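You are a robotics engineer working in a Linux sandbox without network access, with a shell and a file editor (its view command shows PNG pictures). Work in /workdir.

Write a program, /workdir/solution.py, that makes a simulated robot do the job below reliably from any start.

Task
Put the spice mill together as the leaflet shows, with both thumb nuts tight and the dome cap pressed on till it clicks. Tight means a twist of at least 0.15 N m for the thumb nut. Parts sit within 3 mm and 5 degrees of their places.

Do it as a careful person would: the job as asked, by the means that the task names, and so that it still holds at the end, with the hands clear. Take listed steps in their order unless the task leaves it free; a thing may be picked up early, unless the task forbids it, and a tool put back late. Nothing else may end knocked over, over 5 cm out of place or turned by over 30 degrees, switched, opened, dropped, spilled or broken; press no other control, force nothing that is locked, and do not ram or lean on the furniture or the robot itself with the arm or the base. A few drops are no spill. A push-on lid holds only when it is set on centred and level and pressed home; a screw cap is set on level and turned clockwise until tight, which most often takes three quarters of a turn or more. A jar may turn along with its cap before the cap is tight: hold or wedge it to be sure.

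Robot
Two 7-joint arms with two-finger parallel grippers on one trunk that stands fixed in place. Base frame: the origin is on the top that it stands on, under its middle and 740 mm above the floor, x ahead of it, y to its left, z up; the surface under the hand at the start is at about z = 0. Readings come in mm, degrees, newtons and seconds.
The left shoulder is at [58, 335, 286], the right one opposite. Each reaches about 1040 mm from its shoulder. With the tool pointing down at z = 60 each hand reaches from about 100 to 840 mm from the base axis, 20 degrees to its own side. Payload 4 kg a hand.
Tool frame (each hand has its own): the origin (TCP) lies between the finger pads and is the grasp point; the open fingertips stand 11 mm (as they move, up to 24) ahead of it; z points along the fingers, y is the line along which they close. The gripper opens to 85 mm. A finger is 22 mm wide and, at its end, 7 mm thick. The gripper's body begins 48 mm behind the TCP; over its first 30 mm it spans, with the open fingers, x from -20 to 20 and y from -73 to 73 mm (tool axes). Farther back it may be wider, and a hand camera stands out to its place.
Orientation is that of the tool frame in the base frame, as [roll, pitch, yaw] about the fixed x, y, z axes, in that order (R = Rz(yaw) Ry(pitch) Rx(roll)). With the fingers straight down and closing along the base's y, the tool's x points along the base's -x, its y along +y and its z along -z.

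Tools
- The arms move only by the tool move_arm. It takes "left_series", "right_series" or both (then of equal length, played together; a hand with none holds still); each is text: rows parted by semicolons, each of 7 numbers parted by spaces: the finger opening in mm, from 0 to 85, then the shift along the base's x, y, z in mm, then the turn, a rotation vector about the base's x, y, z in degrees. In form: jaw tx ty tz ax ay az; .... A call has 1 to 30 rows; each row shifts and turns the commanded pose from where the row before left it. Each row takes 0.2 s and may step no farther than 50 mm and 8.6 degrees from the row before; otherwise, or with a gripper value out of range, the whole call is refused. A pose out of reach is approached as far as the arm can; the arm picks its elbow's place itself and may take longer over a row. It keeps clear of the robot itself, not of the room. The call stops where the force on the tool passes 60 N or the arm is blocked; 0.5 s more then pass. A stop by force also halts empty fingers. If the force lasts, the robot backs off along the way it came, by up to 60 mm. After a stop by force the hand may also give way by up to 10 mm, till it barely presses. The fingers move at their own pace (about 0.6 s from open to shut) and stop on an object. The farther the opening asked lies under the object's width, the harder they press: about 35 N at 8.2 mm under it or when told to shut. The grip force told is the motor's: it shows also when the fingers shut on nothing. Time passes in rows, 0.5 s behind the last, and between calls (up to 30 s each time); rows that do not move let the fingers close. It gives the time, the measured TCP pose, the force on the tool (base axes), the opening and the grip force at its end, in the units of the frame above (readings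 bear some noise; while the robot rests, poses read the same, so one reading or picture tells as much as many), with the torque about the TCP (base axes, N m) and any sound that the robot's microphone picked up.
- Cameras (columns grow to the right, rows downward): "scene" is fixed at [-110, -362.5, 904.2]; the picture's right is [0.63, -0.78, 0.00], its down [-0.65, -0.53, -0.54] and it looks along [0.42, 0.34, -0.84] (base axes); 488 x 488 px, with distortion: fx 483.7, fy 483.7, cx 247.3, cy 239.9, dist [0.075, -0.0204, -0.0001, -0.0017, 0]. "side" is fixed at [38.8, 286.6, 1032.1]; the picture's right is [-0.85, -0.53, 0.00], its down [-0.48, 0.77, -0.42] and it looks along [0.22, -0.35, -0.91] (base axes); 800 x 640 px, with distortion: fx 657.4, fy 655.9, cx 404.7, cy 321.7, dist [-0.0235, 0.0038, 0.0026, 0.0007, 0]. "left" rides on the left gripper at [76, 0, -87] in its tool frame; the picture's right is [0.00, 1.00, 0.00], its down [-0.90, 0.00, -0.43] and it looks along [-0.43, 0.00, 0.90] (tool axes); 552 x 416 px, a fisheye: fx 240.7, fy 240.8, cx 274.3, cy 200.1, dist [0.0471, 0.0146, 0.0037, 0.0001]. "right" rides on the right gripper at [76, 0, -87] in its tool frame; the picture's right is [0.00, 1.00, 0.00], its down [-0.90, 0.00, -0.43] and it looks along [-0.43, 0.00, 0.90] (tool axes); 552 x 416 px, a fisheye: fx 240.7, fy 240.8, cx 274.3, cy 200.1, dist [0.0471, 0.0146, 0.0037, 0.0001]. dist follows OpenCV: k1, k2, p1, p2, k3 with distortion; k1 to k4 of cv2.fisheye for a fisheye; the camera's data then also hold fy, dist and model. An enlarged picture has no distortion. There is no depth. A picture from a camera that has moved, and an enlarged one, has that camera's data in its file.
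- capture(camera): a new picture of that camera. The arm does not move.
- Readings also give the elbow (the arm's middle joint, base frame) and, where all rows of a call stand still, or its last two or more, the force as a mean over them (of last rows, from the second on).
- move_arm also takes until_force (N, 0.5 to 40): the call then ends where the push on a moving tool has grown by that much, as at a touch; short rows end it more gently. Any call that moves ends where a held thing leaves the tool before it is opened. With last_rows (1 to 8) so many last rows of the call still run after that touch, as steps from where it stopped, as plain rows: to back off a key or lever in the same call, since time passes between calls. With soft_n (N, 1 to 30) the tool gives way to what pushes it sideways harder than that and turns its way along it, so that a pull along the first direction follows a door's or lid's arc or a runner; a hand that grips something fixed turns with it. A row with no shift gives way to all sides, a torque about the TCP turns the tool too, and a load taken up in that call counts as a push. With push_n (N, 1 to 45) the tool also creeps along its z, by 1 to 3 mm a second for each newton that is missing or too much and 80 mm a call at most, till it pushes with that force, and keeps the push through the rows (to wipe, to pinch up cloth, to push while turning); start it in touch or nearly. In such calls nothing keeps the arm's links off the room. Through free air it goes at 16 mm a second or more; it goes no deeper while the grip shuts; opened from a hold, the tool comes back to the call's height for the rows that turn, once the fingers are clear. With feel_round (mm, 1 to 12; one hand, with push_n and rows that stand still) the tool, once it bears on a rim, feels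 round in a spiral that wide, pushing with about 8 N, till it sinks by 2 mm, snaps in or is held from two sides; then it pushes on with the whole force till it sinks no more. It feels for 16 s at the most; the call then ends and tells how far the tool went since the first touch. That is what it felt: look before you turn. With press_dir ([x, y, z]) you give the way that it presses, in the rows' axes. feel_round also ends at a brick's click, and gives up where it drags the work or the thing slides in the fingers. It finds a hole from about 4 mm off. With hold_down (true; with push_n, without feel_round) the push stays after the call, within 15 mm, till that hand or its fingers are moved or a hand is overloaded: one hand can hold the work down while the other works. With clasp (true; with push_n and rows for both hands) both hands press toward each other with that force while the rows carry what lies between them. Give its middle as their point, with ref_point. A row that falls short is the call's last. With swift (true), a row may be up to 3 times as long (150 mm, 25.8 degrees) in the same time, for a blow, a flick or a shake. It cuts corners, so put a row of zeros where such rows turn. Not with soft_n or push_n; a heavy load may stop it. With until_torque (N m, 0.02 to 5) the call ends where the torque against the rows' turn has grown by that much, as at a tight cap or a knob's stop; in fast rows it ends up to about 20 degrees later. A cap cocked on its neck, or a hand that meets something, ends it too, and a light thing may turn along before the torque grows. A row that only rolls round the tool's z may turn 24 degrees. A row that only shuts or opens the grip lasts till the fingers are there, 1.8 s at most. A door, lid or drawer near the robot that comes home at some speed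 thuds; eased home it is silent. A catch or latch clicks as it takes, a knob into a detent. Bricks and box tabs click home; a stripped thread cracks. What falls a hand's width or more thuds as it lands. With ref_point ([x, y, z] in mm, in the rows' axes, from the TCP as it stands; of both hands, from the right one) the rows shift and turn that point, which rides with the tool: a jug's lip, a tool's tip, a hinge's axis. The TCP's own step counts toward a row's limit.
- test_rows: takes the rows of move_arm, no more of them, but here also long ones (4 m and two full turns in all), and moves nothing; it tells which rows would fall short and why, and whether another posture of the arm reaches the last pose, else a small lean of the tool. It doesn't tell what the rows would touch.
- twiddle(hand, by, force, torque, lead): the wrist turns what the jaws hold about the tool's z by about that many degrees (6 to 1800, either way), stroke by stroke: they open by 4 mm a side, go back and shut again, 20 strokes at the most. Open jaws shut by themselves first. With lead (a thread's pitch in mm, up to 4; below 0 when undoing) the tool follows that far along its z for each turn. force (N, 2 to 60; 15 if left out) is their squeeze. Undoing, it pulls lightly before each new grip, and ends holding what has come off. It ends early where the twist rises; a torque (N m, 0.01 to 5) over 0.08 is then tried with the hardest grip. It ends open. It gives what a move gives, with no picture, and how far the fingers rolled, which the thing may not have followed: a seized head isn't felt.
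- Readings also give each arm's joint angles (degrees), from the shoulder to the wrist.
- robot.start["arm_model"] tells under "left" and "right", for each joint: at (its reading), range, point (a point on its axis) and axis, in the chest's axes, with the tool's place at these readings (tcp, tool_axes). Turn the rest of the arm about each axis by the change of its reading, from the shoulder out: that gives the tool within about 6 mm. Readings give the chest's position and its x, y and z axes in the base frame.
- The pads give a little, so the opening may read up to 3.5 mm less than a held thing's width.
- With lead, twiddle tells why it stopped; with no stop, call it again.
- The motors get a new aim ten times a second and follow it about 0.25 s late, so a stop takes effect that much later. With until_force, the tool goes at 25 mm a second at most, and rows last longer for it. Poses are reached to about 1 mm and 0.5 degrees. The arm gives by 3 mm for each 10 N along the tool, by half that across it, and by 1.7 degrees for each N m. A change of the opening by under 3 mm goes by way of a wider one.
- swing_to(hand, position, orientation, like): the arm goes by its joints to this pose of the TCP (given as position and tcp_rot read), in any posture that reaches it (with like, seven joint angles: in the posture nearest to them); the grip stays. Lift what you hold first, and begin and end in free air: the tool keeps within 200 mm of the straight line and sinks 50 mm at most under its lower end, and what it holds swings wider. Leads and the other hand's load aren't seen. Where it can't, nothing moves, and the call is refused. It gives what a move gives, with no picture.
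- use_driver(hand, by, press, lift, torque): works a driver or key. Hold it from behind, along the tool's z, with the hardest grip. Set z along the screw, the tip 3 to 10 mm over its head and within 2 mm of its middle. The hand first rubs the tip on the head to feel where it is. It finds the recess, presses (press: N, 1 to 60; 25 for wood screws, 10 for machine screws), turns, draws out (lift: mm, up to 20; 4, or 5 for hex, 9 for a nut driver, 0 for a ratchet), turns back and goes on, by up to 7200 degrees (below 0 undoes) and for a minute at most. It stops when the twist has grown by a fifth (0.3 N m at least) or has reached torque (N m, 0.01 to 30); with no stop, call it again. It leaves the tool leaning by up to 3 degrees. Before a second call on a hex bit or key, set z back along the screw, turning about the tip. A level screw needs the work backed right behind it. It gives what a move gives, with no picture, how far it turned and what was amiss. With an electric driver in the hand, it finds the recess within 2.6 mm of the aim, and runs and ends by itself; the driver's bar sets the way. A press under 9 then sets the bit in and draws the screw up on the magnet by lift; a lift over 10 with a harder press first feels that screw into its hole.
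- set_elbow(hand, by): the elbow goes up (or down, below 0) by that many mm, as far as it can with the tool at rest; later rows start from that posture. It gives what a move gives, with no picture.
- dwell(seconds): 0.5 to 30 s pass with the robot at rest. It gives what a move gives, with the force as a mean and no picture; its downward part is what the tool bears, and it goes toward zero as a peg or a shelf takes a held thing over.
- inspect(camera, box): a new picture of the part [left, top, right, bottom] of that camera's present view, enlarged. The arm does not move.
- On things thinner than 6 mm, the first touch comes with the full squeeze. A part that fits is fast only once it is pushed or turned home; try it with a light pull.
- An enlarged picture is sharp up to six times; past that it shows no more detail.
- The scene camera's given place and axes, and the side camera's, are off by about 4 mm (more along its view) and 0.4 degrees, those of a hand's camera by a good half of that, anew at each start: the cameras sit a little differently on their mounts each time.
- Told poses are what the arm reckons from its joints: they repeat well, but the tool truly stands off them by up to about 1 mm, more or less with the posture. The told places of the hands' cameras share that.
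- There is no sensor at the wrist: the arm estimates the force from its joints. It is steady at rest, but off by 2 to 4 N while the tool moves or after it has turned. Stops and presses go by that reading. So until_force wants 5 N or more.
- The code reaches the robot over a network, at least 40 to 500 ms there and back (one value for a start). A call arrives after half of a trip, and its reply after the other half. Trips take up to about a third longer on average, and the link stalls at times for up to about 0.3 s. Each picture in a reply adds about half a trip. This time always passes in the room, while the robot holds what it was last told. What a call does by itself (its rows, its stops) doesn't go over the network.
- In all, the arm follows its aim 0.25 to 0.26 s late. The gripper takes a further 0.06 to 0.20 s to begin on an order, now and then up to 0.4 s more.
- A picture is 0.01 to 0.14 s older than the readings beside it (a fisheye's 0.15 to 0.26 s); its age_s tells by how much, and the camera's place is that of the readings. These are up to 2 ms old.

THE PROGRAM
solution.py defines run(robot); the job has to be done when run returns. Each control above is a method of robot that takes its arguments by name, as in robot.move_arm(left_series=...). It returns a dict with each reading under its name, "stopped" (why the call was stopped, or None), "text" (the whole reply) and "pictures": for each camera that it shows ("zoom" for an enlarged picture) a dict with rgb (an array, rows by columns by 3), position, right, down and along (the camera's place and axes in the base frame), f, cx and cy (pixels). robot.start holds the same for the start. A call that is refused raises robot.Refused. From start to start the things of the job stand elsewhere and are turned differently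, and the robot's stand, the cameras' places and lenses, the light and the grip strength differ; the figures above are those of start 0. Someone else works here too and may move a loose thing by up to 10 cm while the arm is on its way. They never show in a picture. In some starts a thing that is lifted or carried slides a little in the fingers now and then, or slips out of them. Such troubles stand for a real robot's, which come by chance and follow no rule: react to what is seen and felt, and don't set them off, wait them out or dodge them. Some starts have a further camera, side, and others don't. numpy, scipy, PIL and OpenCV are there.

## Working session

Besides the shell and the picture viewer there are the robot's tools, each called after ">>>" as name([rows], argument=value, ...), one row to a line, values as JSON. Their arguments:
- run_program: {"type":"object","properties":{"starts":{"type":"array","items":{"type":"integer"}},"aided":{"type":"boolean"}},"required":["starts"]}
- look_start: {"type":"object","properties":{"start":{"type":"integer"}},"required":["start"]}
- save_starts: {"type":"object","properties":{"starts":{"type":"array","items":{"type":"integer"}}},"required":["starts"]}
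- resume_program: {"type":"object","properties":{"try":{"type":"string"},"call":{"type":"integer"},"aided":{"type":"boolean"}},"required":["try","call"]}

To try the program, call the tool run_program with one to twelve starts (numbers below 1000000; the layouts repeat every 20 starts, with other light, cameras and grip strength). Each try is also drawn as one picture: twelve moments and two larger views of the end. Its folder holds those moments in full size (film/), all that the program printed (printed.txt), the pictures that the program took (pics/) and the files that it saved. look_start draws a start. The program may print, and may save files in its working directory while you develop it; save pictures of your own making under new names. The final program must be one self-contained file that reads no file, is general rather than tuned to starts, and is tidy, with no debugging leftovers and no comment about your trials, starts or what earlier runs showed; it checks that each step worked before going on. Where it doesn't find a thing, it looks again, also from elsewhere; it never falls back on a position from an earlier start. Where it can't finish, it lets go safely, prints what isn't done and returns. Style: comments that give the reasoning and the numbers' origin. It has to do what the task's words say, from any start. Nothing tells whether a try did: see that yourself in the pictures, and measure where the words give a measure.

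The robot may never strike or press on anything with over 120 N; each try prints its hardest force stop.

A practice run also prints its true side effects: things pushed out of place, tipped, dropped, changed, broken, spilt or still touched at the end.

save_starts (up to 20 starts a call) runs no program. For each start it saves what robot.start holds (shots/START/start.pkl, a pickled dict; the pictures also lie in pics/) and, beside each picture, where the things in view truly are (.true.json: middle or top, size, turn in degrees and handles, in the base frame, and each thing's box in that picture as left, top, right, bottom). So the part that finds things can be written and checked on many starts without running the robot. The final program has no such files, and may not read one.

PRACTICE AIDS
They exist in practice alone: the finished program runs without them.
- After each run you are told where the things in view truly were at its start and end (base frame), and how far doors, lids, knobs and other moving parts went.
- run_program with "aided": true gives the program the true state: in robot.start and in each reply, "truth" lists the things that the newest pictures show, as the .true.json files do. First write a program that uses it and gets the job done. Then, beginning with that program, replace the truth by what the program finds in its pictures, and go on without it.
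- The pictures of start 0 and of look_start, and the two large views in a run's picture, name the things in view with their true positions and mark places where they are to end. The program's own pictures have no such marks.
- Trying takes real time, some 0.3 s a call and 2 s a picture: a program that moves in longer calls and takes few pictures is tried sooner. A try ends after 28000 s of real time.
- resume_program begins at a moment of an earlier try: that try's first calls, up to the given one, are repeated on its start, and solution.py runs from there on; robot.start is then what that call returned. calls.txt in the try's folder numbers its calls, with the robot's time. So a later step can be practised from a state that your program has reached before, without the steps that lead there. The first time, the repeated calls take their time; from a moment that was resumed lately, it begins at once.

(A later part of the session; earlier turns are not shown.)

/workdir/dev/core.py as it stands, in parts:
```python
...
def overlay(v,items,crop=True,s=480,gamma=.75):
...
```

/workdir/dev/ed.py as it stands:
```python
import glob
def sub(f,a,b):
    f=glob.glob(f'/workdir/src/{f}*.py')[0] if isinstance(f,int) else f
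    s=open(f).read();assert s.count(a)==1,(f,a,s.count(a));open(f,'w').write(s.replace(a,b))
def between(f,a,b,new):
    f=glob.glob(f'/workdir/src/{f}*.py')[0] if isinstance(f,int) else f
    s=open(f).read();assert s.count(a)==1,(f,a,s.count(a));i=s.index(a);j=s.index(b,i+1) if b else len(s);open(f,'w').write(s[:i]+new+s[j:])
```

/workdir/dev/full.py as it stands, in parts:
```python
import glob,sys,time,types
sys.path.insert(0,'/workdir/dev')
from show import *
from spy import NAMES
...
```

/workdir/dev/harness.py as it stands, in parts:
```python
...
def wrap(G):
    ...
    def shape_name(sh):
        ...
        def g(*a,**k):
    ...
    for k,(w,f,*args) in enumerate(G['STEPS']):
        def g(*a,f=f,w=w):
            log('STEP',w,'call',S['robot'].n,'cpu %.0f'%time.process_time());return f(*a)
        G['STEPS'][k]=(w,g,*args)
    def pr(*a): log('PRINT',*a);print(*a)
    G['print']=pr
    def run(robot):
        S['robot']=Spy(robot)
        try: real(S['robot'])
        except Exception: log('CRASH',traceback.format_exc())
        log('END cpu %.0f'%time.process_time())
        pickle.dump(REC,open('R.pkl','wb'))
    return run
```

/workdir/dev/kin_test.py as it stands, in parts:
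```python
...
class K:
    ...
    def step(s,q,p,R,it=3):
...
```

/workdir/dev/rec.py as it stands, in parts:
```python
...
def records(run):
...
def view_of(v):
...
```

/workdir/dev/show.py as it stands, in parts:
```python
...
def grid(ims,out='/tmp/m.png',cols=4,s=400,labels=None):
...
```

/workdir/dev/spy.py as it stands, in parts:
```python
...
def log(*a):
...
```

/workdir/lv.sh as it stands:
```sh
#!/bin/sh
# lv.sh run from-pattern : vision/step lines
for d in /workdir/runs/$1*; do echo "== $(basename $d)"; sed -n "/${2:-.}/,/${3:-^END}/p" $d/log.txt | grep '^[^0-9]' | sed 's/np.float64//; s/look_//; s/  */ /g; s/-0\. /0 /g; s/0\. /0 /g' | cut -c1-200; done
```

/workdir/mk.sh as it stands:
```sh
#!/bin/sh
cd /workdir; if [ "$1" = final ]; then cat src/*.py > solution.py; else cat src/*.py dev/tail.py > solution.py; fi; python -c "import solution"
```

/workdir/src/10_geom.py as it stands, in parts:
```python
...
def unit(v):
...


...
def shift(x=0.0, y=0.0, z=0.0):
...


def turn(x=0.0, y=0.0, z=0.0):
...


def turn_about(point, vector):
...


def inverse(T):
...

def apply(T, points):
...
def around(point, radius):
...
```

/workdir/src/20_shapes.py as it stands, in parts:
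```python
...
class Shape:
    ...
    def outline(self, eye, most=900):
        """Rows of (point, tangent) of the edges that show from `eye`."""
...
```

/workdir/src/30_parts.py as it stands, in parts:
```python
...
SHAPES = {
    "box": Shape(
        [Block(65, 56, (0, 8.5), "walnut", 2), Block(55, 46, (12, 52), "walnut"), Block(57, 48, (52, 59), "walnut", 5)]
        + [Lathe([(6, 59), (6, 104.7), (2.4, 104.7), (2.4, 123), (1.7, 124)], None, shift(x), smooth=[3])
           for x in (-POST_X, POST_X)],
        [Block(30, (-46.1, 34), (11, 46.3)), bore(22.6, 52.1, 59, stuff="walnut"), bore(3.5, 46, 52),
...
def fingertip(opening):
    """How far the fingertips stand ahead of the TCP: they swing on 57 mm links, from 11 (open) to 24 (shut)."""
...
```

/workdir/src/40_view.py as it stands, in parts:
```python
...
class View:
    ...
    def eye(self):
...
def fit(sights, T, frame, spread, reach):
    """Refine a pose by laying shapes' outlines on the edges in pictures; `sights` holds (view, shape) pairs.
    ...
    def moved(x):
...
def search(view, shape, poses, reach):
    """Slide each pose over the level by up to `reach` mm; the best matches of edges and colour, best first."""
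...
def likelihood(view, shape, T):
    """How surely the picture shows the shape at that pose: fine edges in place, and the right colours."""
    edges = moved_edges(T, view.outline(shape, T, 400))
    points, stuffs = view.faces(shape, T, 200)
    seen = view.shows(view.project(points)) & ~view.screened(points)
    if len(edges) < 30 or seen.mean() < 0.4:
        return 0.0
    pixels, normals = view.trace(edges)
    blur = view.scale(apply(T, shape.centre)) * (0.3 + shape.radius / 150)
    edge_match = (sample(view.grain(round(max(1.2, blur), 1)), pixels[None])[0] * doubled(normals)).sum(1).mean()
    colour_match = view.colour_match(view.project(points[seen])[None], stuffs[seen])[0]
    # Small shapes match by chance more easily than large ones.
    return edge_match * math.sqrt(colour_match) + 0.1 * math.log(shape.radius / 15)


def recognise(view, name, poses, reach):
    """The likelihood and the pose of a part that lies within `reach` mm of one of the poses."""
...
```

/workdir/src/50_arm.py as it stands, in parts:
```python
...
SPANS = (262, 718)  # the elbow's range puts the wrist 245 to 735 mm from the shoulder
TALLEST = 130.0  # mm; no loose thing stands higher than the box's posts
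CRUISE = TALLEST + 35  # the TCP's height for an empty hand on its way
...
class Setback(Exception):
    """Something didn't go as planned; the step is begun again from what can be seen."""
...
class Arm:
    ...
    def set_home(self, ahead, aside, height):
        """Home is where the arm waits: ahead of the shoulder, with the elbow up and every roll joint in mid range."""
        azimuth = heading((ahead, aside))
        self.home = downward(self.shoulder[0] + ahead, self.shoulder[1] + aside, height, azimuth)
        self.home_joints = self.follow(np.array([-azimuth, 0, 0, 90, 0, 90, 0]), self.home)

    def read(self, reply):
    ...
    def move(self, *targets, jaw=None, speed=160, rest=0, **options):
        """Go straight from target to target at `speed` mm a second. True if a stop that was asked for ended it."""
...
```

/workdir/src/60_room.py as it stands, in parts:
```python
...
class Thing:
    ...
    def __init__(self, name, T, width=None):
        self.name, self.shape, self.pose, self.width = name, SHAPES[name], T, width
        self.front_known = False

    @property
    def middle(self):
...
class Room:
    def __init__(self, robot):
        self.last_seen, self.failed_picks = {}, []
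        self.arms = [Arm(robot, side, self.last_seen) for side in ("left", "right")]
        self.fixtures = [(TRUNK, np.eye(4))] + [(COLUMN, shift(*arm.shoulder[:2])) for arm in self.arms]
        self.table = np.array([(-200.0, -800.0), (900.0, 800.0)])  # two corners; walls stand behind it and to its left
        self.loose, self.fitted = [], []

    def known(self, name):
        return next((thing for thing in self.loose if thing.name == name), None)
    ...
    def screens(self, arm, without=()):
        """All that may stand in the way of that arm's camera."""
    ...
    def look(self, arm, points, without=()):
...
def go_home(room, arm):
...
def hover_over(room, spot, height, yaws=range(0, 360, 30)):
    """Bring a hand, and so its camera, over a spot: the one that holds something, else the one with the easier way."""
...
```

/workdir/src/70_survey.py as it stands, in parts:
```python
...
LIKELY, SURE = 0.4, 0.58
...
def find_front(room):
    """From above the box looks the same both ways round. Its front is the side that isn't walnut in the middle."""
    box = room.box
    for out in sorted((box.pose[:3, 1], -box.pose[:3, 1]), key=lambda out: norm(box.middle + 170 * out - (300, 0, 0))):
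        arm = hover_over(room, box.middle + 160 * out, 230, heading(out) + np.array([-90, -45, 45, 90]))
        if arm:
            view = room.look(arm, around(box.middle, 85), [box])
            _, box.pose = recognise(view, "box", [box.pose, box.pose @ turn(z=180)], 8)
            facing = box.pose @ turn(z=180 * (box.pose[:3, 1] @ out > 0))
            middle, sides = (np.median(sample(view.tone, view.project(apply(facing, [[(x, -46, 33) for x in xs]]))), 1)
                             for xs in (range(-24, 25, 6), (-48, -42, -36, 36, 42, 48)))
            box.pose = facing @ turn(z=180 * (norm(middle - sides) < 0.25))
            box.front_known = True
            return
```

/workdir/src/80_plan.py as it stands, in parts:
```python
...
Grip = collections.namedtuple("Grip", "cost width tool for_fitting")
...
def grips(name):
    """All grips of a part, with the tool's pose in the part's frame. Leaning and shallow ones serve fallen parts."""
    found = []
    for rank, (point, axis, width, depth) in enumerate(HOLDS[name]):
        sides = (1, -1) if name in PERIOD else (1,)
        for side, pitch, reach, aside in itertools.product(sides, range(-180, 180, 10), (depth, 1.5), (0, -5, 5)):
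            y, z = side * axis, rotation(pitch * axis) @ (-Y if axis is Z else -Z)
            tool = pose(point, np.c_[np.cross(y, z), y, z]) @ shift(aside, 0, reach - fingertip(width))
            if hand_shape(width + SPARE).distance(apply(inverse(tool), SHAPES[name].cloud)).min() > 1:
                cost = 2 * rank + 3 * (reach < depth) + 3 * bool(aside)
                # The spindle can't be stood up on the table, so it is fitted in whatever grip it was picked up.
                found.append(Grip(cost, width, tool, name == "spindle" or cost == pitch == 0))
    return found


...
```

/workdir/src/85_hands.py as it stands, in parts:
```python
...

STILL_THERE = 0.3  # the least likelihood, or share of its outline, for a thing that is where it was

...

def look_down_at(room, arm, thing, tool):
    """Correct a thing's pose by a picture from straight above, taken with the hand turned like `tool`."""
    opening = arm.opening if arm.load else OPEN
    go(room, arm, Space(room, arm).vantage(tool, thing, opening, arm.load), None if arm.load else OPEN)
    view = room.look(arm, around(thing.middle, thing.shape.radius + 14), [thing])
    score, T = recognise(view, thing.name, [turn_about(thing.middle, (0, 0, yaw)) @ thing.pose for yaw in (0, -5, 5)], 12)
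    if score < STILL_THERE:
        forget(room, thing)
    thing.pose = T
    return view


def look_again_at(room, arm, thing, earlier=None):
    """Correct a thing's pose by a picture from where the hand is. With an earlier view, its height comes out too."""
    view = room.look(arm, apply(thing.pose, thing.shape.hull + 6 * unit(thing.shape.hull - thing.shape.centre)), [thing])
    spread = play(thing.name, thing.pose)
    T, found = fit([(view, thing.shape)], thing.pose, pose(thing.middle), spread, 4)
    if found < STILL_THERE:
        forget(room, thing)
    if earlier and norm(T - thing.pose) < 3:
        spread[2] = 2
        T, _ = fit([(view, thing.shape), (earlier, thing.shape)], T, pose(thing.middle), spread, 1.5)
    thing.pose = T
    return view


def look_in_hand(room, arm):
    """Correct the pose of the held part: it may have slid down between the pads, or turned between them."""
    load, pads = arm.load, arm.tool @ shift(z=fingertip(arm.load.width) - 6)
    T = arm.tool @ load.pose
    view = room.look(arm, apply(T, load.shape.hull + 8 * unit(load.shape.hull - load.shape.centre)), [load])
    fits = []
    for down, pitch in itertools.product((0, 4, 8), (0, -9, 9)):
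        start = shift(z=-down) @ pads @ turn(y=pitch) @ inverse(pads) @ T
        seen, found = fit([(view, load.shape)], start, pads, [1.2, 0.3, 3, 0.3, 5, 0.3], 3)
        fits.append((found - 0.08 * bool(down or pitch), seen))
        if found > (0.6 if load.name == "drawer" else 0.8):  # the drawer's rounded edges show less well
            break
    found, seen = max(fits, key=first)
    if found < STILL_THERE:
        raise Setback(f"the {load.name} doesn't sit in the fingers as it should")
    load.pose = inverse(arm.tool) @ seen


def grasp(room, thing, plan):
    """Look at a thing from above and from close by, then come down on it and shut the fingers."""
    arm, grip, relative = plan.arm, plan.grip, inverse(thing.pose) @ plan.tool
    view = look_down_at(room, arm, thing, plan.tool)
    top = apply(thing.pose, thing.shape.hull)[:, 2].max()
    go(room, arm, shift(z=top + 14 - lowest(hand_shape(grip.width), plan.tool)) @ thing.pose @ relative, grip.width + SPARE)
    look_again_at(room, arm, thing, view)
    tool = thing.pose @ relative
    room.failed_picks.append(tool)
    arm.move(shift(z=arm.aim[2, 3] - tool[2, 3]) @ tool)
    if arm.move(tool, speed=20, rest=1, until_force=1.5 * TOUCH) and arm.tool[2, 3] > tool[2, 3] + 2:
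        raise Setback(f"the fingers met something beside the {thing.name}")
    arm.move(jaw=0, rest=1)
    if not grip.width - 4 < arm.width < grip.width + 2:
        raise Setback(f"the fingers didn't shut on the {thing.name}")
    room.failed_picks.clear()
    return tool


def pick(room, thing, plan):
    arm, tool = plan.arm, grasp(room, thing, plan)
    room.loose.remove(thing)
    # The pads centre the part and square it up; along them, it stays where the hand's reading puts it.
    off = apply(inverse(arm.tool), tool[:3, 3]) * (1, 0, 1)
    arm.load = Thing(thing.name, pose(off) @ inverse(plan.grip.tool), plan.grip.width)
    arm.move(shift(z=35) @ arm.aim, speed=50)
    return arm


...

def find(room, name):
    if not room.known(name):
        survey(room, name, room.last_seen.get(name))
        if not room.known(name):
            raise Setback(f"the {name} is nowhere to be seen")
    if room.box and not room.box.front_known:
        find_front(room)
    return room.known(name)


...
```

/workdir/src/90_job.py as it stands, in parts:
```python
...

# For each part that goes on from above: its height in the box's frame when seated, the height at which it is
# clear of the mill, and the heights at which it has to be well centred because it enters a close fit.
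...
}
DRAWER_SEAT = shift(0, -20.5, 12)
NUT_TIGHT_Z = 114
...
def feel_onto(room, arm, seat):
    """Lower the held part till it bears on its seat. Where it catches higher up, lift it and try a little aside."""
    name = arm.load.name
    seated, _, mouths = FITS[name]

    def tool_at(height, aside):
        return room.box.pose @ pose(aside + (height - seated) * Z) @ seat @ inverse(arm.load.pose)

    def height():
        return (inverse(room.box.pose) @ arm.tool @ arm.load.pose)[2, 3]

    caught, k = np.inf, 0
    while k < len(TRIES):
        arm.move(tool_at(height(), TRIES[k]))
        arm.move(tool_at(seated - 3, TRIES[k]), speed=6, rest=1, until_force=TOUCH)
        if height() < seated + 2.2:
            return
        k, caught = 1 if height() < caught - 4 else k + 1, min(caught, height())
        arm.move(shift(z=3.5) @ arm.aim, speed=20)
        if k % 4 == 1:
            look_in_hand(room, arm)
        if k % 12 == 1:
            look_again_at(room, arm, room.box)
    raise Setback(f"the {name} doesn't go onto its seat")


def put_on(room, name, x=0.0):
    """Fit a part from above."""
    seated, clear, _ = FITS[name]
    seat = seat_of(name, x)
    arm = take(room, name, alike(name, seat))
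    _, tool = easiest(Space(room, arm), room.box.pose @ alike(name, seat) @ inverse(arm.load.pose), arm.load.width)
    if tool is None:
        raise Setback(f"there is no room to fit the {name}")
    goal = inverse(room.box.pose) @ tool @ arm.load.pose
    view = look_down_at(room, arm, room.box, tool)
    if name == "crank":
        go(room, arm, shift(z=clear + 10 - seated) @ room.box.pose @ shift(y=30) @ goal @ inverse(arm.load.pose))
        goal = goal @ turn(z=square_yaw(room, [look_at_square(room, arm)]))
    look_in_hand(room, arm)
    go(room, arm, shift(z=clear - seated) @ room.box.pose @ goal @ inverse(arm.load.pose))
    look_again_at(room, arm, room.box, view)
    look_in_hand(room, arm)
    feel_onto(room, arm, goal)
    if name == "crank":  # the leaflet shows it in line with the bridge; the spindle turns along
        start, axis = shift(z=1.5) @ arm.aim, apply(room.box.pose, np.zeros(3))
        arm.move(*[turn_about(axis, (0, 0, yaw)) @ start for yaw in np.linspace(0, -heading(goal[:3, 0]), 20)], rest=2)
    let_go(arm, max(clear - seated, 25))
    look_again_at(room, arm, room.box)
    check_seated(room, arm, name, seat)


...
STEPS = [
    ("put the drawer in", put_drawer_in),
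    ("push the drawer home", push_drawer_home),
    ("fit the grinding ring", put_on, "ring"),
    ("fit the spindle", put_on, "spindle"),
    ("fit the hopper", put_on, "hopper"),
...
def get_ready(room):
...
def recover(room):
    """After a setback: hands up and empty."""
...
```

```bash
cd /workdir && cat dev/tail.py; ./lv.sh 018_start18 "STEP push" "STEP put the first" | cut -c1-150; cat dev/rec.py | head -50; nproc
```

```text
# ---- development harness
import sys;sys.path.insert(0,'/workdir/dev')
import harness
run=harness.wrap(globals())
== 018_start18
STEP push the drawer home call 80 cpu 15
 REC down_at box 1.02 [0.2 0.48 0 ] err[-0.2 0.6 0 ] yaw-90 tilt0
 FIT again_at box 1 0.95 [-0.04 0.19 0 ] [ 0 0 -0.1] err[-0.2 0.8 0 ] yaw-90 tilt0
 FIT again_at box 2 0.95 [0 -0.07 0.2 ] [0 0 0.] err[-0.2 0.8 0.2] yaw-90 tilt0
 FIT again_at box 1 0.88 [ 0.1 -0.31 0 ] [0 0 -0.] err[-0.1 0.4 0.2] yaw-90 tilt0
 FIT check_seated drawer 1 0.84 [-0.21 0.78 -3.84] [-3.6 0.2 0.3] err[ 0.1 0.6 -3.6] yaw-90 tilt0
STEP fit the grinding ring call 93 cpu 16
 PLAN ring [287.18 301.4 10.1 ] ('right', (3.5), 'tilt', 0, 'grip', 0) 0.2s
 REC down_at ring 0.75 [ 0.35 1.15 0 ] err[-0.5 0.6 0.1] yaw0 tilt0
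 FIT again_at ring 1 0.88 [ 0.06 0 0 ] [ 0 0 0.] err[-0.4 0.6 0.1] yaw0 tilt0
 FIT again_at ring 2 0.83 [-0.03 -0.04 -0.28] [ 0 0 0.] err[-0.4 0.5 -0.2] yaw0 tilt0
 REC down_at box 1.04 [-0.11 0.26 0 ] err[-0.2 0.7 0.2] yaw-90 tilt0
 FIT in_hand ring 1 0.90 [-0.29 0.05 0.01] [0 -0.4 0 ] err[-0.3 0.7 -0.5] yaw-15 tilt0
 FIT again_at box 1 0.99 [-0.04 -0.19 0 ] [0 0 -0.] err[-0.3 0.5 0.2] yaw-90 tilt0
 FIT again_at box 2 0.98 [ 0.04 0.07 0 ] [0 0 0.] err[-0.3 0.6 0.2] yaw-90 tilt0
 FIT in_hand ring 1 0.89 [-0.04 -0.02 0.16] [0 0.2 0 ] err[-0.1 0 -0.1] yaw-15 tilt0
> feel_onto
 FIT again_at box 1 0.93 [ 0.17 -0.28 0 ] [0 0 0.] err[-0.1 0.3 0.2] yaw-90 tilt0
 FIT check_seated ring 1 0.93 [-0.08 -0.42 -0.74] [ 0.2 -0.3 0 ] err[ 0.5 0.4 -0.5] yaw-15 tilt0
STEP fit the spindle call 120 cpu 18
 PLAN spindle [383.78 208.14 54. ] ('left', (0.2), 'tilt', 0, 'grip', 0) 0.3s
 REC down_at spindle 0.75 [-0.17 -0.73 0 ] err[-0.4 -0.6 0 ] yaw-108 tilt0
 FIT again_at spindle 1 0.90 [-0.09 0.16 0 ] [0 0 0.] err[-0.5 -0.4 0 ] yaw-108 tilt0
 FIT again_at spindle 2 0.91 [ 0.1 -0.09 0.22] [0 0 0.] err[-0.4 -0.5 0.2] yaw-108 tilt0
 REC down_at box 0.90 [-0.29 0.08 0 ] err[-0.4 0.4 0.2] yaw-90 tilt0
 FIT in_hand spindle 1 0.93 [-0.01 0.02 0.93] [ 0 -0.2 0 ] err[-0.4 0.5 -1.1] yaw-98 tilt0
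 FIT again_at box 1 0.92 [-0.31 -0.16 0 ] [ 0 0 -0.2] err[-0.7 0.2 0.2] yaw-90 tilt0
 FIT again_at box 2 0.89 [ 0.27 0.01 -0.1 ] [0 0 0.2] err[-0.4 0.2 0.1] yaw-90 tilt0
 FIT in_hand spindle 1 0.88 [ 0.34 0.04 -0.51] [0 -0.1 0 ] err[-0.7 -0.5 0 ] yaw-98 tilt0
> feel_onto
 FIT again_at box 1 0.86 [-0.29 -0.02 0 ] [ 0 0 -0.1] err[-0.7 0.2 0.1] yaw-90 tilt0
 FIT check_seated spindle 1 0.90 [ 0.08 0.37 -1.08] [ 0.4 -0.2 0 ] err[-0.3 0.2 0 ] yaw-98 tilt0
STEP fit the hopper call 148 cpu 19
 PLAN hopper [251.78 220.8 22.6 ] ('right', (1.7), 'tilt', 0, 'grip', 0) 0.2s
 REC down_at hopper 0.93 [-0.37 0.21 0 ] err[-0.6 0 0.6] yaw-117 tilt0
 FIT again_at hopper 1 0.88 [ 0.09 -0.03 0 ] [0 0 0.] err[-0.5 0 0.6] yaw-117 tilt0
 FIT again_at hopper 2 0.92 [-0.08 -0.05 -0.59] [ 0 0 0.] err[-0.6 -0.1 0 ] yaw-117 tilt0
 REC down_at box 0.98 [ 0.77 0.45 0 ] err[0.1 0.7 0.1] yaw-90 tilt0
 FIT in_hand hopper 1 0.95 [-0.45 0.01 0.43] [0 -0.4 0 ] err[ 0.1 -0.1 -1.1] yaw-137 tilt0
 FIT again_at box 1 0.95 [-0.05 0.06 0 ] [0 0 -0.1] err[0 0.7 0.1] yaw-90 tilt0
 FIT again_at box 2 0.95 [ 0.02 -0.02 -0.08] [0 0 0.] err[0 0.7 0 ] yaw-90 tilt0
 FIT in_hand hopper 1 0.91 [ 0.04 0.03 -0.13] [0 0.1 0 ] err[-0.3 0 -1. ] yaw-137 tilt0
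> feel_onto
 FIT again_at box 1 0.87 [ 0.19 -0.33 0 ] [0 0 -0.] err[0.2 0.4 0 ] yaw-90 tilt0
 FIT check_seated hopper 1 0.99 [-0.89 0.34 -0.5 ] [ 0.1 -0.1 0 ] err[ 0.6 0.3 -0.3] yaw-137 tilt0
STEP fit the bridge call 179 cpu 21
 PLAN bridge [522.51 442.07 4.6 ] ('left', (4.8), 'tilt', 0, 'grip', 0) 0.6s
 REC down_at bridge 1.09 [ 0.65 0.54 0 ] err[ 0.2 -0.4 -0.4] yaw-28 tilt0
 FIT again_at bridge 1 0.93 [ 0.1 -0.03 0 ] [0 0 0.] err[ 0.3 -0.4 -0.4] yaw-28 tilt0
 FIT again_at bridge 2 0.97 [-0.13 0.06 -0.42] [0 0 -0.] err[ 0.1 -0.4 -0.8] yaw-28 tilt0
 REC down_at box 0.93 [-0.45 -0.91 0 ] err[-0.2 -0.5 0 ] yaw-90 tilt0
 FIT in_hand bridge 1 0.99 [-0.33 0.05 1.96] [0 -0.5 -0.1] err[ 0.2 -0.5 -1. ] yaw-90 tilt0
 FIT again_at box 1 0.89 [-0.1 0.71 0 ] [0 0 0.1] err[-0.3 0.2 0 ] yaw-90 tilt0
 FIT again_at box 2 0.92 [ 0.03 -0.11 0.28] [ 0 0 -0.] err[-0.3 0.1 0.3] yaw-90 tilt0
 FIT in_hand bridge 1 0.99 [ 0.11 0.01 -0.2 ] [ 0 0.1 0 ] err[-0.2 0.8 -1. ] yaw-90 tilt1
> feel_onto
 FIT again_at box 1 0.77 [-0.09 -0.08 0 ] [ 0 0 -0.1] err[-0.4 0 0.3] yaw-90 tilt0
 FIT check_seated bridge 1 0.98 [ 0.13 0.51 -0.85] [0.1 0.2 0.1] err[ 0.1 -0.1 -1. ] yaw-90 tilt0
STEP put the first thumb nut on call 209 cpu 23
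from full import *
import os,re,json
def pics_of(run):
    return [f for f in sorted(glob.glob(f'/workdir/runs/{run}/pics/*.png'),key=lambda f:int(os.path.basename(f).split('_')[0])) if not os.path.basename(f).startswith('000')]
def shape_of(n):
    if isinstance(n,tuple): return LEAFLET[n[1]][0] if n[0]=='LEAFLET' else hand_shape(n[1])
    return SHAPES[n] if n in SHAPES else globals()[n]
def records(run):
    R=pickle.load(open(f'/workdir/runs/{run}/R.pkl','rb'));P=pics_of(run)
    for r in R:
        r['run']=run
        for v in r['views']: v['file']=P[v['k']] if v['k']<len(P) else None
    return R
def view_of(v):
    return View(dict(v['lens'],rgb=cv2.imread(v['file'])[:,:,::-1]),v['camera'],[(shape_of(n),T) for n,T in v['screens'] if n],v['tone'])
if __name__=='__main__':
    run=sys.argv[1];R=records(run);ims=[];lab=[]
    calls=[int(l.split()[0]) for l in open(f'/workdir/runs/{run}/log.txt') if re.match(r'\d+ (inspect|capture)',l)];P=pics_of(run)
    for a in sys.argv[2:]:
        n=int(a.rstrip('fr'));rs=[r for r in R if r['views'][0]['n']==n and r['name']]
        if rs and a[-1]!='r':
            r=max(rs,key=lambda r:(len(r['views']),r['r'][1]));ims.append(overlay(view_of(r['views'][0]),[(shape_of(r['name']),r['r'][0])],crop=a[-1]!='f'));lab.append(f"{n} {r['who']} {r['name']} {r['r'][1]:.2f}")
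        else: ims.append(cv2.imread(P[calls.index(n)])[:,:,::-1]);lab.append(n)
    grid(ims,s=480,labels=lab,cols=min(4,len(ims)) if len(ims)!=6 else 3)
2
```

```bash
cd /workdir && ls runs | tr '\n' ' '; grep -l -i -E "left the tool|leaves|slipped" runs/*/log.txt; for f in $(grep -l -i -E "left the|slipped" runs/*/log.txt); do echo $f; grep -B2 -i -E "^[0-9].*left the" $f | cut -c1-150; done; cat runs/018_start18/calls.txt | sed -n 205,210p | cut -c1-150
```

```text
002_start0 003_start0 004_start0 005_start0 006_start0 007_start0 007_start17 007_start2 007_start4 007_start7 007_start8 008_start14 009_start14 010_start14 011_start14 012_start0 012_start4 012_start9 013_start0 013_start4 013_start9 014_start18 015_start18 016_start18 017_start18 018_start18 018_start7 runs/009_start14/log.txt
runs/011_start14/log.txt
runs/017_start18/log.txt
runs/009_start14/log.txt
   TRUTH wooden mill box 351.0 -23.0 62.0 -106.0 0 0.0 124.0
22 mo l  t54 244.3,6.7,36.2 179.8,0.1,164 F-1.7,-1.1,0.3 Mz0.05 w56.1/26  | q 48,36,-17,120,23,27,113
23 mo l  t56 257.6,27.6,259.8 179.9,0.5,177.3 F0.2,-2.6,0.5 Mz0.07 w0/21 heard: thud / stopped in row 9 (left hand): the held thing left the tool; the
--
80 mo r  t164 224.8,-85.9,42.8 -179.8,-0.2,31.1 F-0.5,-1,39.5 Mz-0.04 w72.5/6  | q 42,31,-18,134,28,18,-54
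81 mo r  t170 224.6,-85.7,42.5 -179.8,-0.1,31.1 F-1.4,0.3,39.3 Mz-0.1 w72.5/6  | q 42,31,-18,134,28,18,-54
82 mo r  t171 224,-90.7,63 -179.9,-0.1,30.9 F2.3,-2.5,11.6 Mz-0.09 w42.8/7 stopped in row 2 (right hand): the held thing left the tool; the commanded 
   TRUTH little mill drawer 190.0 -62.0 40.0 -50.0 91 7.0 72.0
   TRUTH thumb nut 223.0 -91.0 7.0 -10.0 4 -1.0 15.0
84 mo r  t173 223.4,-89,91.4 -179.9,-0.7,31.1 F-1.5,-2.6,2.7 Mz-0.01 w33.6/8 stopped in row 3 (right hand): the held thing left the tool; the commande
runs/011_start14/log.txt
150 mo l  t517 50,-94.8,66.1 179.8,-0.3,-75 F-1.4,-1.2,-1 Mz0.03 w17.6/25  | q 74,38,-25,109,25,38,-39
   TRUTH dome cap 50.0 -95.0 49.0 130.0 0 40.0 57.0
152 mo l  t521 226.3,-52.2,260.5 179.4,-0.1,-54.8 F-1.4,-1.2,0 Mz-0.04 w0/21 heard: thud / stopped in row 12 (left hand): the held thing left the tool
runs/017_start18/log.txt
59 mo l  t101 117.1,-168.5,32.7 180,-0.1,-18.2 F-1,0.4,0.2 Mz-0.04 w58.1/32  | q 79,46,-6,94,7,40,-71
60 mo l  t102 117.1,-168.3,68.1 180,-0.1,-18.2 F-0.6,0.6,-0.9 Mz-0.06 w58.1/31  | q 79,42,-7,93,7,45,-71
61 mo l  t106 282.3,-36.2,148.1 179.5,0,-2.4 F-1.5,1,0.6 Mz0.01 w0/24 stopped in row 13 (left hand): the held thing left the tool; the commanded pose 
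205 387.7 s move_arm
206 389.0 s move_arm
207 390.9 s move_arm
208 391.1 s inspect
209 391.4 s inspect
210 395.7 s move_arm
```

```bash
cd /workdir && cat > /tmp/e.py <<'EOF'
import sys;sys.path.insert(0,'/workdir/dev')
from ed import *
sub(50,"TALLEST = 130.0  # mm; no loose thing stands higher than the box's posts","TALLEST = 175.0  # mm; no loose thing stands higher than the finished mill")
sub(50,"[-azimuth, 0, 0, 90, 0, 90, 0]","[-azimuth, 10, 0, 90, 0, 80, 0]")
sub(40,"seen.mean() < 0.4:","seen.mean() < 0.2:")
sub(60,"""        self.front_known = False

""","""        self.bias = np.eye(4)  # from the pose that it seems to have in the hand to its true one

""")
sub(60,"""        self.loose, self.fitted = [], []
""","""        self.loose, self.fitted = [], []
        self.front_known = self.box_moved = False
""")
sub(70,"            box.front_known = True\n            return\n","""            room.front_known = True
            return


def follow_box(room):
    \"\"\"Find the box again, with all that is on it, after it has been pushed or moved.\"\"\"
    box, last = room.box, room.box.pose
    for spot in apply(last, [(0, 0, 0), (0, -90, 0), (90, 0, 0), (-90, 0, 0)]):
        if arm := hover_over(room, spot, 340):
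            view, found = room.look(arm, around(last[:3, 3], 230)), []
            for _, box.pose in search(view, box.shape, [last @ turn(z=yaw) for yaw in range(-84, 85, 7)], 130)[:6]:
                view.screens = room.screens(arm, [box])
                found.append(recognise(view, "box", [box.pose], 0))
            score, box.pose = max(found + [(SURE, last)], key=first)
            if score > SURE:
                room.box_moved = False
                return
    raise Setback("the box is nowhere to be seen")
""")
sub(80,"""                found.append(Grip(cost, width, tool, name == "spindle" or cost == pitch == 0))""",
"""                for_fitting = name == "spindle" or cost == pitch == 0
                looks_away = tool[:2, 0] @ point[:2] > 10  # the camera is on the side away from the end that is fitted
                found.append(Grip(cost + 3 * looks_away, width, tool, for_fitting))""")
between(85,"STILL_THERE = 0.3","def look_down_at",'''STILL_THERE = 0.5  # of a thing that is where it was, 0.75 or more of the outline is found


def forget(room, thing):
    if thing is room.box:
        room.box_moved = True
    else:
        room.loose.remove(thing)
        room.last_seen[thing.name] = thing.middle
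    raise Setback(f"the {thing.name} isn't where it was")


def framing(shape, T):
    return apply(T, shape.hull + 8 * unit(shape.hull - shape.centre))


''')
sub(85,"""    score, T = recognise(view, thing.name, [turn_about(thing.middle, (0, 0, yaw)) @ thing.pose for yaw in (0, -5, 5)], 12)
    if score < STILL_THERE:
""","""    score, T = recognise(view, thing.name, [turn_about(thing.middle, (0, 0, yaw)) @ thing.pose for yaw in (0, -5, 5)], 12)
    if score < (SURE if thing is room.box else LIKELY - 0.1):
""")
sub(85,"""    view = room.look(arm, apply(thing.pose, thing.shape.hull + 6 * unit(thing.shape.hull - thing.shape.centre)), [thing])
""","""    view = room.look(arm, framing(thing.shape, thing.pose), [thing])
    if len(view.outline(thing.shape, thing.pose)) < 60:  # the hand hides it
        return None
""")
between(85,"def look_in_hand","def grasp",'''def pose_in_hand(room, arm):
    """The pose of the held part by a picture: it may have slid down between the pads, or turned between them."""
    load, pads = arm.load, arm.tool @ shift(z=fingertip(arm.load.width) - 6)
    T = arm.tool @ load.pose @ inverse(load.bias)
    view = room.look(arm, framing(load.shape, T), [load])
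    fits = []
    for down, pitch in itertools.product((0, 4, 8), (0, -9, 9)):
        start = shift(z=-down) @ pads @ turn(y=pitch) @ inverse(pads) @ T
        seen, found = fit([(view, load.shape)], start, pads, [1.2, 0.3, 3, 0.3, 5, 0.3], 3)
        fits.append((found - 0.08 * bool(down or pitch), seen))
        if found > (0.6 if load.name == "drawer" else 0.8):  # the drawer's rounded edges show less well
            break
    found, seen = max(fits, key=first)
    if found < 0.7 * STILL_THERE:
        raise Setback(f"the {load.name} doesn't sit in the fingers as it should")
    return inverse(arm.tool) @ seen @ load.bias


def look_in_hand(room, arm):
    arm.load.pose = pose_in_hand(room, arm)


''')
sub(85,"""    arm.move(shift(z=35) @ arm.aim, speed=50)
""","""    if thing.name == "drawer" and plan.grip.for_fitting:  # its rounded edges make it seem tipped; here it stands level
        arm.load.bias = inverse(pose_in_hand(room, arm)) @ arm.load.pose
    arm.move(shift(z=35) @ arm.aim, speed=50)
""")
sub(85,"""def find(room, name):
    if not room.known(name):""","""def find(room, name):
    if room.box_moved:
        follow_box(room)
    if not room.known(name):""")
sub(85,"not room.box.front_known","not room.front_known")
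between(90,"# For each part that goes on from above","DRAWER_SEAT",'''# For each part that goes on from above, its heights in the box's frame when seated and when clear of the mill.
FITS = {
    "ring": (52, 66),
    "spindle": (47, 79),
    "hopper": (59.4, 162),
    "bridge": (104.5, 162),
    "nut": (120, 132),
    "collar": (114, 162),
    "crank": (137, 162),
    "cap": (148, 163),
}
''')
sub(90,"seated, _, mouths = FITS[name]","seated, _ = FITS[name]")
sub(90,"seated, clear, _ = FITS[name]","seated, clear = FITS[name]")
between(90,"def run(robot):",None,'''def do_steps(room, steps):
    for k, (words, step, *arguments) in enumerate(steps):
        for attempt in range(3):
            try:
                if attempt:
                    recover(room)
                step(room, *arguments)
                break
            except Setback as setback:
                print(f"Trying to {words}: {setback}.")
        else:
            print("Not done:", ", ".join(words for words, *_ in steps[k:]))
            break
    for arm in room.arms:
        go_home(room, arm)


def run(robot):
    room = Room(robot)
    get_ready(room)
    do_steps(room, STEPS)
''')
# harness: state pickles and resume
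h='/workdir/dev/harness.py'
sub(h,"""        def g(*a,f=f,w=w):
            log('STEP',w,'call',S['robot'].n,'cpu %.0f'%time.process_time());return f(*a)
""","""        def g(*a,f=f,w=w,k=k):
            log('STEP',w,'call',S['robot'].n,'cpu %.0f'%time.process_time(),'t%.0f'%S['robot'].last['t']);save_state(a[0],k);return f(*a)
""")
sub(h,"    def pr(*a):","""    def th(t): return t and dict(t.__dict__,shape=None)
    def unth(d):
        if d:
            t=G['Thing'](d['name'],d['pose']);t.__dict__.update(d,shape=t.shape);return t
    STATES={}
    def save_state(room,k):
        import copy
        STATES[S['robot'].n]=copy.deepcopy(dict(k=k,room={a:b for a,b in room.__dict__.items() if a not in('arms','fixtures','loose','fitted','robot')},
          fixtures=[(shape_name(s),T) for s,T in room.fixtures],loose=[th(t) for t in room.loose],fitted=[th(t) for t in room.fitted],
          arms=[dict(a.__dict__,robot=None,load=th(a.load),last_seen=None,reply=None,lens=dict(a.lens,rgb=np.shape(a.lens['rgb']))) for a in room.arms]))
    def load_state(robot,d):
        room=object.__new__(G['Room']);room.__dict__.update(d['room'])
        room.fixtures=[(G['LEAFLET'][n[1]][0] if isinstance(n,tuple) else G[n],T) for n,T in d['fixtures']]
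        room.loose=[unth(t) for t in d['loose']];room.fitted=[unth(t) for t in d['fitted']];room.arms=[]
        for a in d['arms']:
            arm=object.__new__(G['Arm']);arm.__dict__.update(a,robot=robot,load=unth(a['load']),last_seen=room.last_seen,lens=dict(a['lens'],rgb=np.zeros(a['lens']['rgb'],np.uint8)));arm.read(robot.start);room.arms.append(arm)
        return room
    def pr(*a):""")
sub(h,"""        try: real(S['robot'])
""","""        try:
            if robot.start['t']>1:
                run_,call,*rest=open('/workdir/dev/resume.txt').read().split();S['robot'].n=int(call)
                d=pickle.load(open(f'/workdir/runs/{run_}/S.pkl','rb'))[int(call)];room=load_state(S['robot'],d)
                if rest and rest[0].endswith('.py'): exec(open(rest[0]).read(),dict(G,room=room,robot=S['robot'],log=log,true_of=true_of))
                else: G['do_steps'](room,G['STEPS'][d['k']:d['k']+int(rest[0]) if rest else None])
            else: real(S['robot'])
""")
sub(h,"pickle.dump(REC,open('R.pkl','wb'))","pickle.dump(REC,open('R.pkl','wb'));pickle.dump(STATES,open('S.pkl','wb'))")
EOF
python /tmp/e.py && grep -n front_known dev/*.py; ./mk.sh
```

```text
dev/full.py:20:    room.box.front_known=True
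```

>>> run_program(starts=[7,0], aided=true)

```text
start 7: the program ran to its end; ended at 266 s after 138 calls; force stops 0; side effects: none; picture: runs/019_start7/film.png
truly, at the start (base frame, mm): wooden mill box middle [297.0, 27.0, 62.0], turned 8.0 degrees; little mill drawer middle [291.0, -133.0, 18.0], turned -88.0 degrees; grinding ring middle [117.0, 224.0, 10.0], turned -24.0 degrees; grinding spindle middle [242.0, 134.0, 54.0], turned 151.0 degrees; brass hopper middle [265.0, 252.0, 22.0], turned 76.0 degrees; bearing bridge middle [534.0, 270.0, 5.0], turned -156.0 degrees; steel collar middle [408.0, -71.0, 11.0], turned 77.0 degrees; mill crank middle [451.0, -146.0, 19.0], turned -121.0 degrees; thumb nut middle [431.0, -424.0, 7.0], turned 111.0 degrees; thumb nut middle [317.0, -235.0, 7.0], turned 154.0 degrees; dome cap middle [224.0, -229.0, 9.0], turned 95.0 degrees; spindle holder middle [390.0, 150.0, 8.0], turned -90.0 degrees; leaflet middle [608.0, -24.0, 133.0], turned -87.0 degrees
truly, at the end (base frame, mm): wooden mill box middle [297.0, 27.0, 62.0], turned 8.0 degrees; little mill drawer middle [300.0, 7.0, 30.0], turned 8.0 degrees; grinding ring middle [117.0, 224.0, 10.0], turned -24.0 degrees; grinding spindle middle [242.0, 134.0, 54.0], turned 151.0 degrees; brass hopper middle [265.0, 252.0, 22.0], turned 76.0 degrees; bearing bridge middle [534.0, 270.0, 5.0], turned -156.0 degrees; steel collar middle [408.0, -71.0, 11.0], turned 77.0 degrees; mill crank middle [451.0, -146.0, 19.0], turned -121.0 degrees; thumb nut middle [431.0, -424.0, 7.0], turned 111.0 degrees; thumb nut middle [317.0, -235.0, 7.0], turned 154.0 degrees; dome cap middle [224.0, -229.0, 9.0], turned 95.0 degrees
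Trying to fit the grinding ring: the right arm didn't get there: out of reach.
Trying to fit the grinding ring: the right arm didn't get there: out of reach.
Trying to fit the grinding ring: the right arm didn't get there: out of reach.
Not done: fit the grinding ring, fit the spindle, fit the hopper, fit the bridge, put the first thumb nut on, tighten the first thumb nut, put the second thumb nut on, tighten the second thumb nut, fit the collar, fit the crank, put the dome cap on, press the dome cap home

start 0: the program ran to its end; ended at 253 s after 135 calls; force stops 0; side effects: none; picture: runs/019_start0/film.png
truly, at the start (base frame, mm): wooden mill box middle [262.0, 78.0, 62.0], turned 2.0 degrees; little mill drawer middle [218.0, -286.0, 18.0], turned 75.0 degrees; grinding ring middle [407.0, 9.0, 10.0], turned -85.0 degrees; grinding spindle middle [347.0, 276.0, 54.0], turned 31.0 degrees; brass hopper middle [237.0, 269.0, 22.0], turned 103.0 degrees; bearing bridge middle [269.0, 397.0, 5.0], turned 127.0 degrees; steel collar middle [309.0, -108.0, 11.0], turned 176.0 degrees; mill crank middle [3.0, -130.0, 19.0], turned -142.0 degrees; thumb nut middle [196.0, -145.0, 7.0], turned -150.0 degrees; thumb nut middle [348.0, -186.0, 7.0], turned -176.0 degrees; dome cap middle [345.0, -242.0, 9.0], turned -140.0 degrees; leaflet middle [579.0, 40.0, 133.0], turned -90.0 degrees; spindle holder middle [340.0, 200.0, 8.0], turned -90.0 degrees
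truly, at the end (base frame, mm): wooden mill box middle [262.0, 78.0, 62.0], turned 2.0 degrees; little mill drawer middle [218.0, -286.0, 18.0], turned 75.0 degrees; grinding ring middle [407.0, 9.0, 10.0], turned -85.0 degrees; grinding spindle middle [347.0, 276.0, 54.0], turned 31.0 degrees; brass hopper middle [237.0, 269.0, 22.0], turned 103.0 degrees; bearing bridge middle [269.0, 397.0, 5.0], turned 127.0 degrees; steel collar middle [309.0, -108.0, 11.0], turned 176.0 degrees; mill crank middle [3.0, -130.0, 19.0], turned -142.0 degrees; thumb nut middle [196.0, -145.0, 7.0], turned -150.0 degrees; thumb nut middle [348.0, -186.0, 7.0], turned -176.0 degrees; dome cap middle [345.0, -242.0, 9.0], turned -140.0 degrees
Trying to put the drawer in: the drawer isn't where it was.
Trying to put the drawer in: the drawer isn't where it was.
Trying to put the drawer in: the drawer isn't where it was.
Not done: put the drawer in, push the drawer home, fit the grinding ring, fit the spindle, fit the hopper, fit the bridge, put the first thumb nut on, tighten the first thumb nut, put the second thumb nut on, tighten the second thumb nut, fit the collar, fit the crank, put the dome cap on, press the dome cap home
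```

```bash
cd /workdir; ./lv.sh 019_start0 "STEP" | head -12; grep -B3 -A1 "out of reach" runs/019_start7/log.txt | head -8 | cut -c1-420; ./lv.sh 019_start7 "STEP put the d" "STEP fit"
```

```text
== 019_start0
STEP put the drawer in call 85 cpu 31 t119
> clear_front
 REC find_front box 0.94 [-0.26 0.18 0 ] err[-0.1 0.2 0 ] yaw2 tilt0
 PLAN drawer [ 219.36 -285.71 18. ] ('left', (4.3), 'tilt', 0, 'grip', np.int64(3)) 0.1s
 REC down_at drawer 0.67 [-1.73 -0.36 0 ] err[-0.4 -0.1 0 ] yaw75 tilt0
 FIT again_at drawer 1 0.41 [ 0.44 -0.31 0 ] [0 0 0.2] err[ 0.1 -0.4 0 ] yaw75 tilt0
PRINT Trying to put the drawer in: the drawer isn't where it was.
> recover
STEP put the drawer in call 98 cpu 33 t150
> clear_front
> survey drawer
122 inspect {'camera': 'right', 'box': [229, 46, 321, 138]}
  REC look_down_at ring 0.75 [-0.12  0.44  0.  ] err[-0.3  0.3  0.1] yaw-24 tilt0
123 mo r  t229 116.4,224.2,329.7 179.9,0.3,55.1 F-1.3,-1.3,-2.5 Mz-0.3 w54.4/0  | q 77,36,-16,52,9,93,-34
124 mo r  t230 116.8,224.3,286.5 179.9,0.2,55.1 F-1.3,0,-0.8 Mz-0.03 w54.4/0 right hand out of reach, approached as far as the arm can: row 2 (row 2: the arm would meet the other arm; short by 10.0 mm and 0.0 degrees) | q 77,37,-16,60,9,85,-35
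PRINT Trying to fit the grinding ring: the right arm didn't get there: out of reach.
> recover
--
128 inspect {'camera': 'right', 'box': [104, 53, 196, 145]}
== 019_start7
STEP put the drawer in call 67 cpu 14 t109
> clear_front
 REC find_front box 0.95 [ 0.66 0.43 0 ] err[ 0.6 0.1 0 ] yaw8 tilt0
 PLAN drawer [ 291.35 -133.54 18. ] ('right', (2.1), 'tilt', 0, 'grip', np.int64(0)) 0.1s
 REC down_at drawer 0.63 [-0.25 -0.04 0 ] err[ 0.1 -0.6 0 ] yaw-88 tilt0
 FIT again_at drawer 1 0.52 [-0.16 0.96 0 ] [0 0 0.6] err[-0.1 0.4 0 ] yaw-88 tilt0
 FIT again_at drawer 2 0.61 [ 0.18 -0.08 -1.62] [0 0 0.3] err[ 0.1 0.3 -1.6] yaw-88 tilt0
 FIT pose_in_hand drawer 1 0.60 [ 0.15 -0.01 0.1 ] [-0.1 0.9 0.1] err[ 0.3 0.1 -1.3] yaw-88 tilt0
 REC down_at box 0.86 [-0.82 0.28 0 ] err[-0.2 0.4 0 ] yaw8 tilt0
 FIT pose_in_hand drawer 1 0.70 [ 0.07 -0.03 0.18] [0 0.7 0 ] err[ 0 1.1 -1.3] yaw8 tilt0
 FIT again_at box 1 0.77 [-0.11 0.08 0 ] [ 0 0 -0.1] err[-0.3 0.5 0 ] yaw8 tilt0
 FIT again_at box 2 0.84 [-0.02 0 -0.2 ] [0 0 0.1] err[-0.4 0.5 -0.2] yaw8 tilt0
 FIT pose_in_hand drawer 1 0.71 [0 -0.04 0.03] [ 0 0 -0.] err[0 1. -0.9] yaw8 tilt1
 FIT again_at box 1 0.95 [ 0.28 -0.15 0 ] [ 0 0 -0.1] err[-0.1 0.3 -0.2] yaw8 tilt0
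 FIT again_at box 1 0.87 [-0.16 -0.19 0 ] [0 0 0.2] err[-0.2 0.1 -0.2] yaw8 tilt0
STEP push the drawer home call 100 cpu 18 t170
 REC down_at box 0.97 [ 0.63 -0.66 0 ] err[ 0.4 -0.5 -0.2] yaw8 tilt0
 FIT check_seated drawer 1 1.00 [-0.72 0.82 2.2 ] [ 1.8 0 0.2] err[-0.5 -0.1 2. ] yaw8 tilt0
STEP fit the grinding ring call 115 cpu 18 t204
```

```bash
cd /workdir && grep -B1 -E "(FIT|REC).* drawer" runs/019_start0/log.txt runs/019_start7/log.txt | grep inspect | cut -c1-45; cd dev && cat > /tmp/v.py <<'EOF'
import sys;sys.path.insert(0,'/workdir/dev')
from rec import *
ims=[]
R0=[r for r in records('019_start0') if r['name']=='drawer' and r['f']!='id'];R7=[r for r in records('019_start7') if r['name']=='drawer' and r['f']!='id']
for r in (R0[1],R7[1],R7[3]):
    v=view_of(r['views'][0]);ims+=[overlay(v,[(SHAPES['drawer'],r['r'][0])],crop=True)]
grid(ims,s=640,labels=['a','b','c'],cols=3)
EOF
python /tmp/v.py; grep -A14 "def overlay" *.py | head -24
```

```text
runs/019_start0/log.txt-92 inspect {'camera':
runs/019_start0/log.txt-96 inspect {'camera':
runs/019_start0/log.txt-111 inspect {'camera'
runs/019_start0/log.txt-115 inspect {'camera'
runs/019_start0/log.txt-129 inspect {'camera'
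runs/019_start0/log.txt-133 inspect {'camera'
runs/019_start7/log.txt-76 inspect {'camera':
runs/019_start7/log.txt-80 inspect {'camera':
runs/019_start7/log.txt-84 inspect {'camera':
runs/019_start7/log.txt-89 inspect {'camera':
runs/019_start7/log.txt-93 inspect {'camera':
runs/019_start7/log.txt-115 inspect {'camera'
core.py:def overlay(v,items,crop=True,s=480,gamma=.75):
core.py-    im=(255*(v.rgb/255.)**gamma).astype(np.uint8)
core.py-    px=[v.project(apply(T,v.outline(sh,T)[:,:3])) for sh,T in items]
core.py-    a=np.vstack(px+[np.zeros((0,2))])
core.py-    if crop and len(a):
core.py-        c=(a.min(0)+a.max(0))/2;h=np.ptp(a,axis=0).max()*.58+4
core.py-    else: c=v.size/2;h=v.size.max()/2
core.py-    k=s/2/h;M=np.array([[k,0,s/2-k*c[0]],[0,k,s/2-k*c[1]]])
core.py-    im=cv2.warpAffine(im,M,(s,s),flags=cv2.INTER_CUBIC)
core.py-    for p,col in zip(px,[(0,255,0),(255,0,255),(0,255,255),(255,0,0)]*9):
core.py-        for x,y in p*k+M[:,2]:
core.py-            if 0<=x<s-1 and 0<=y<s-1: im[int(round(y)),int(round(x))]=col
core.py-    return im
```

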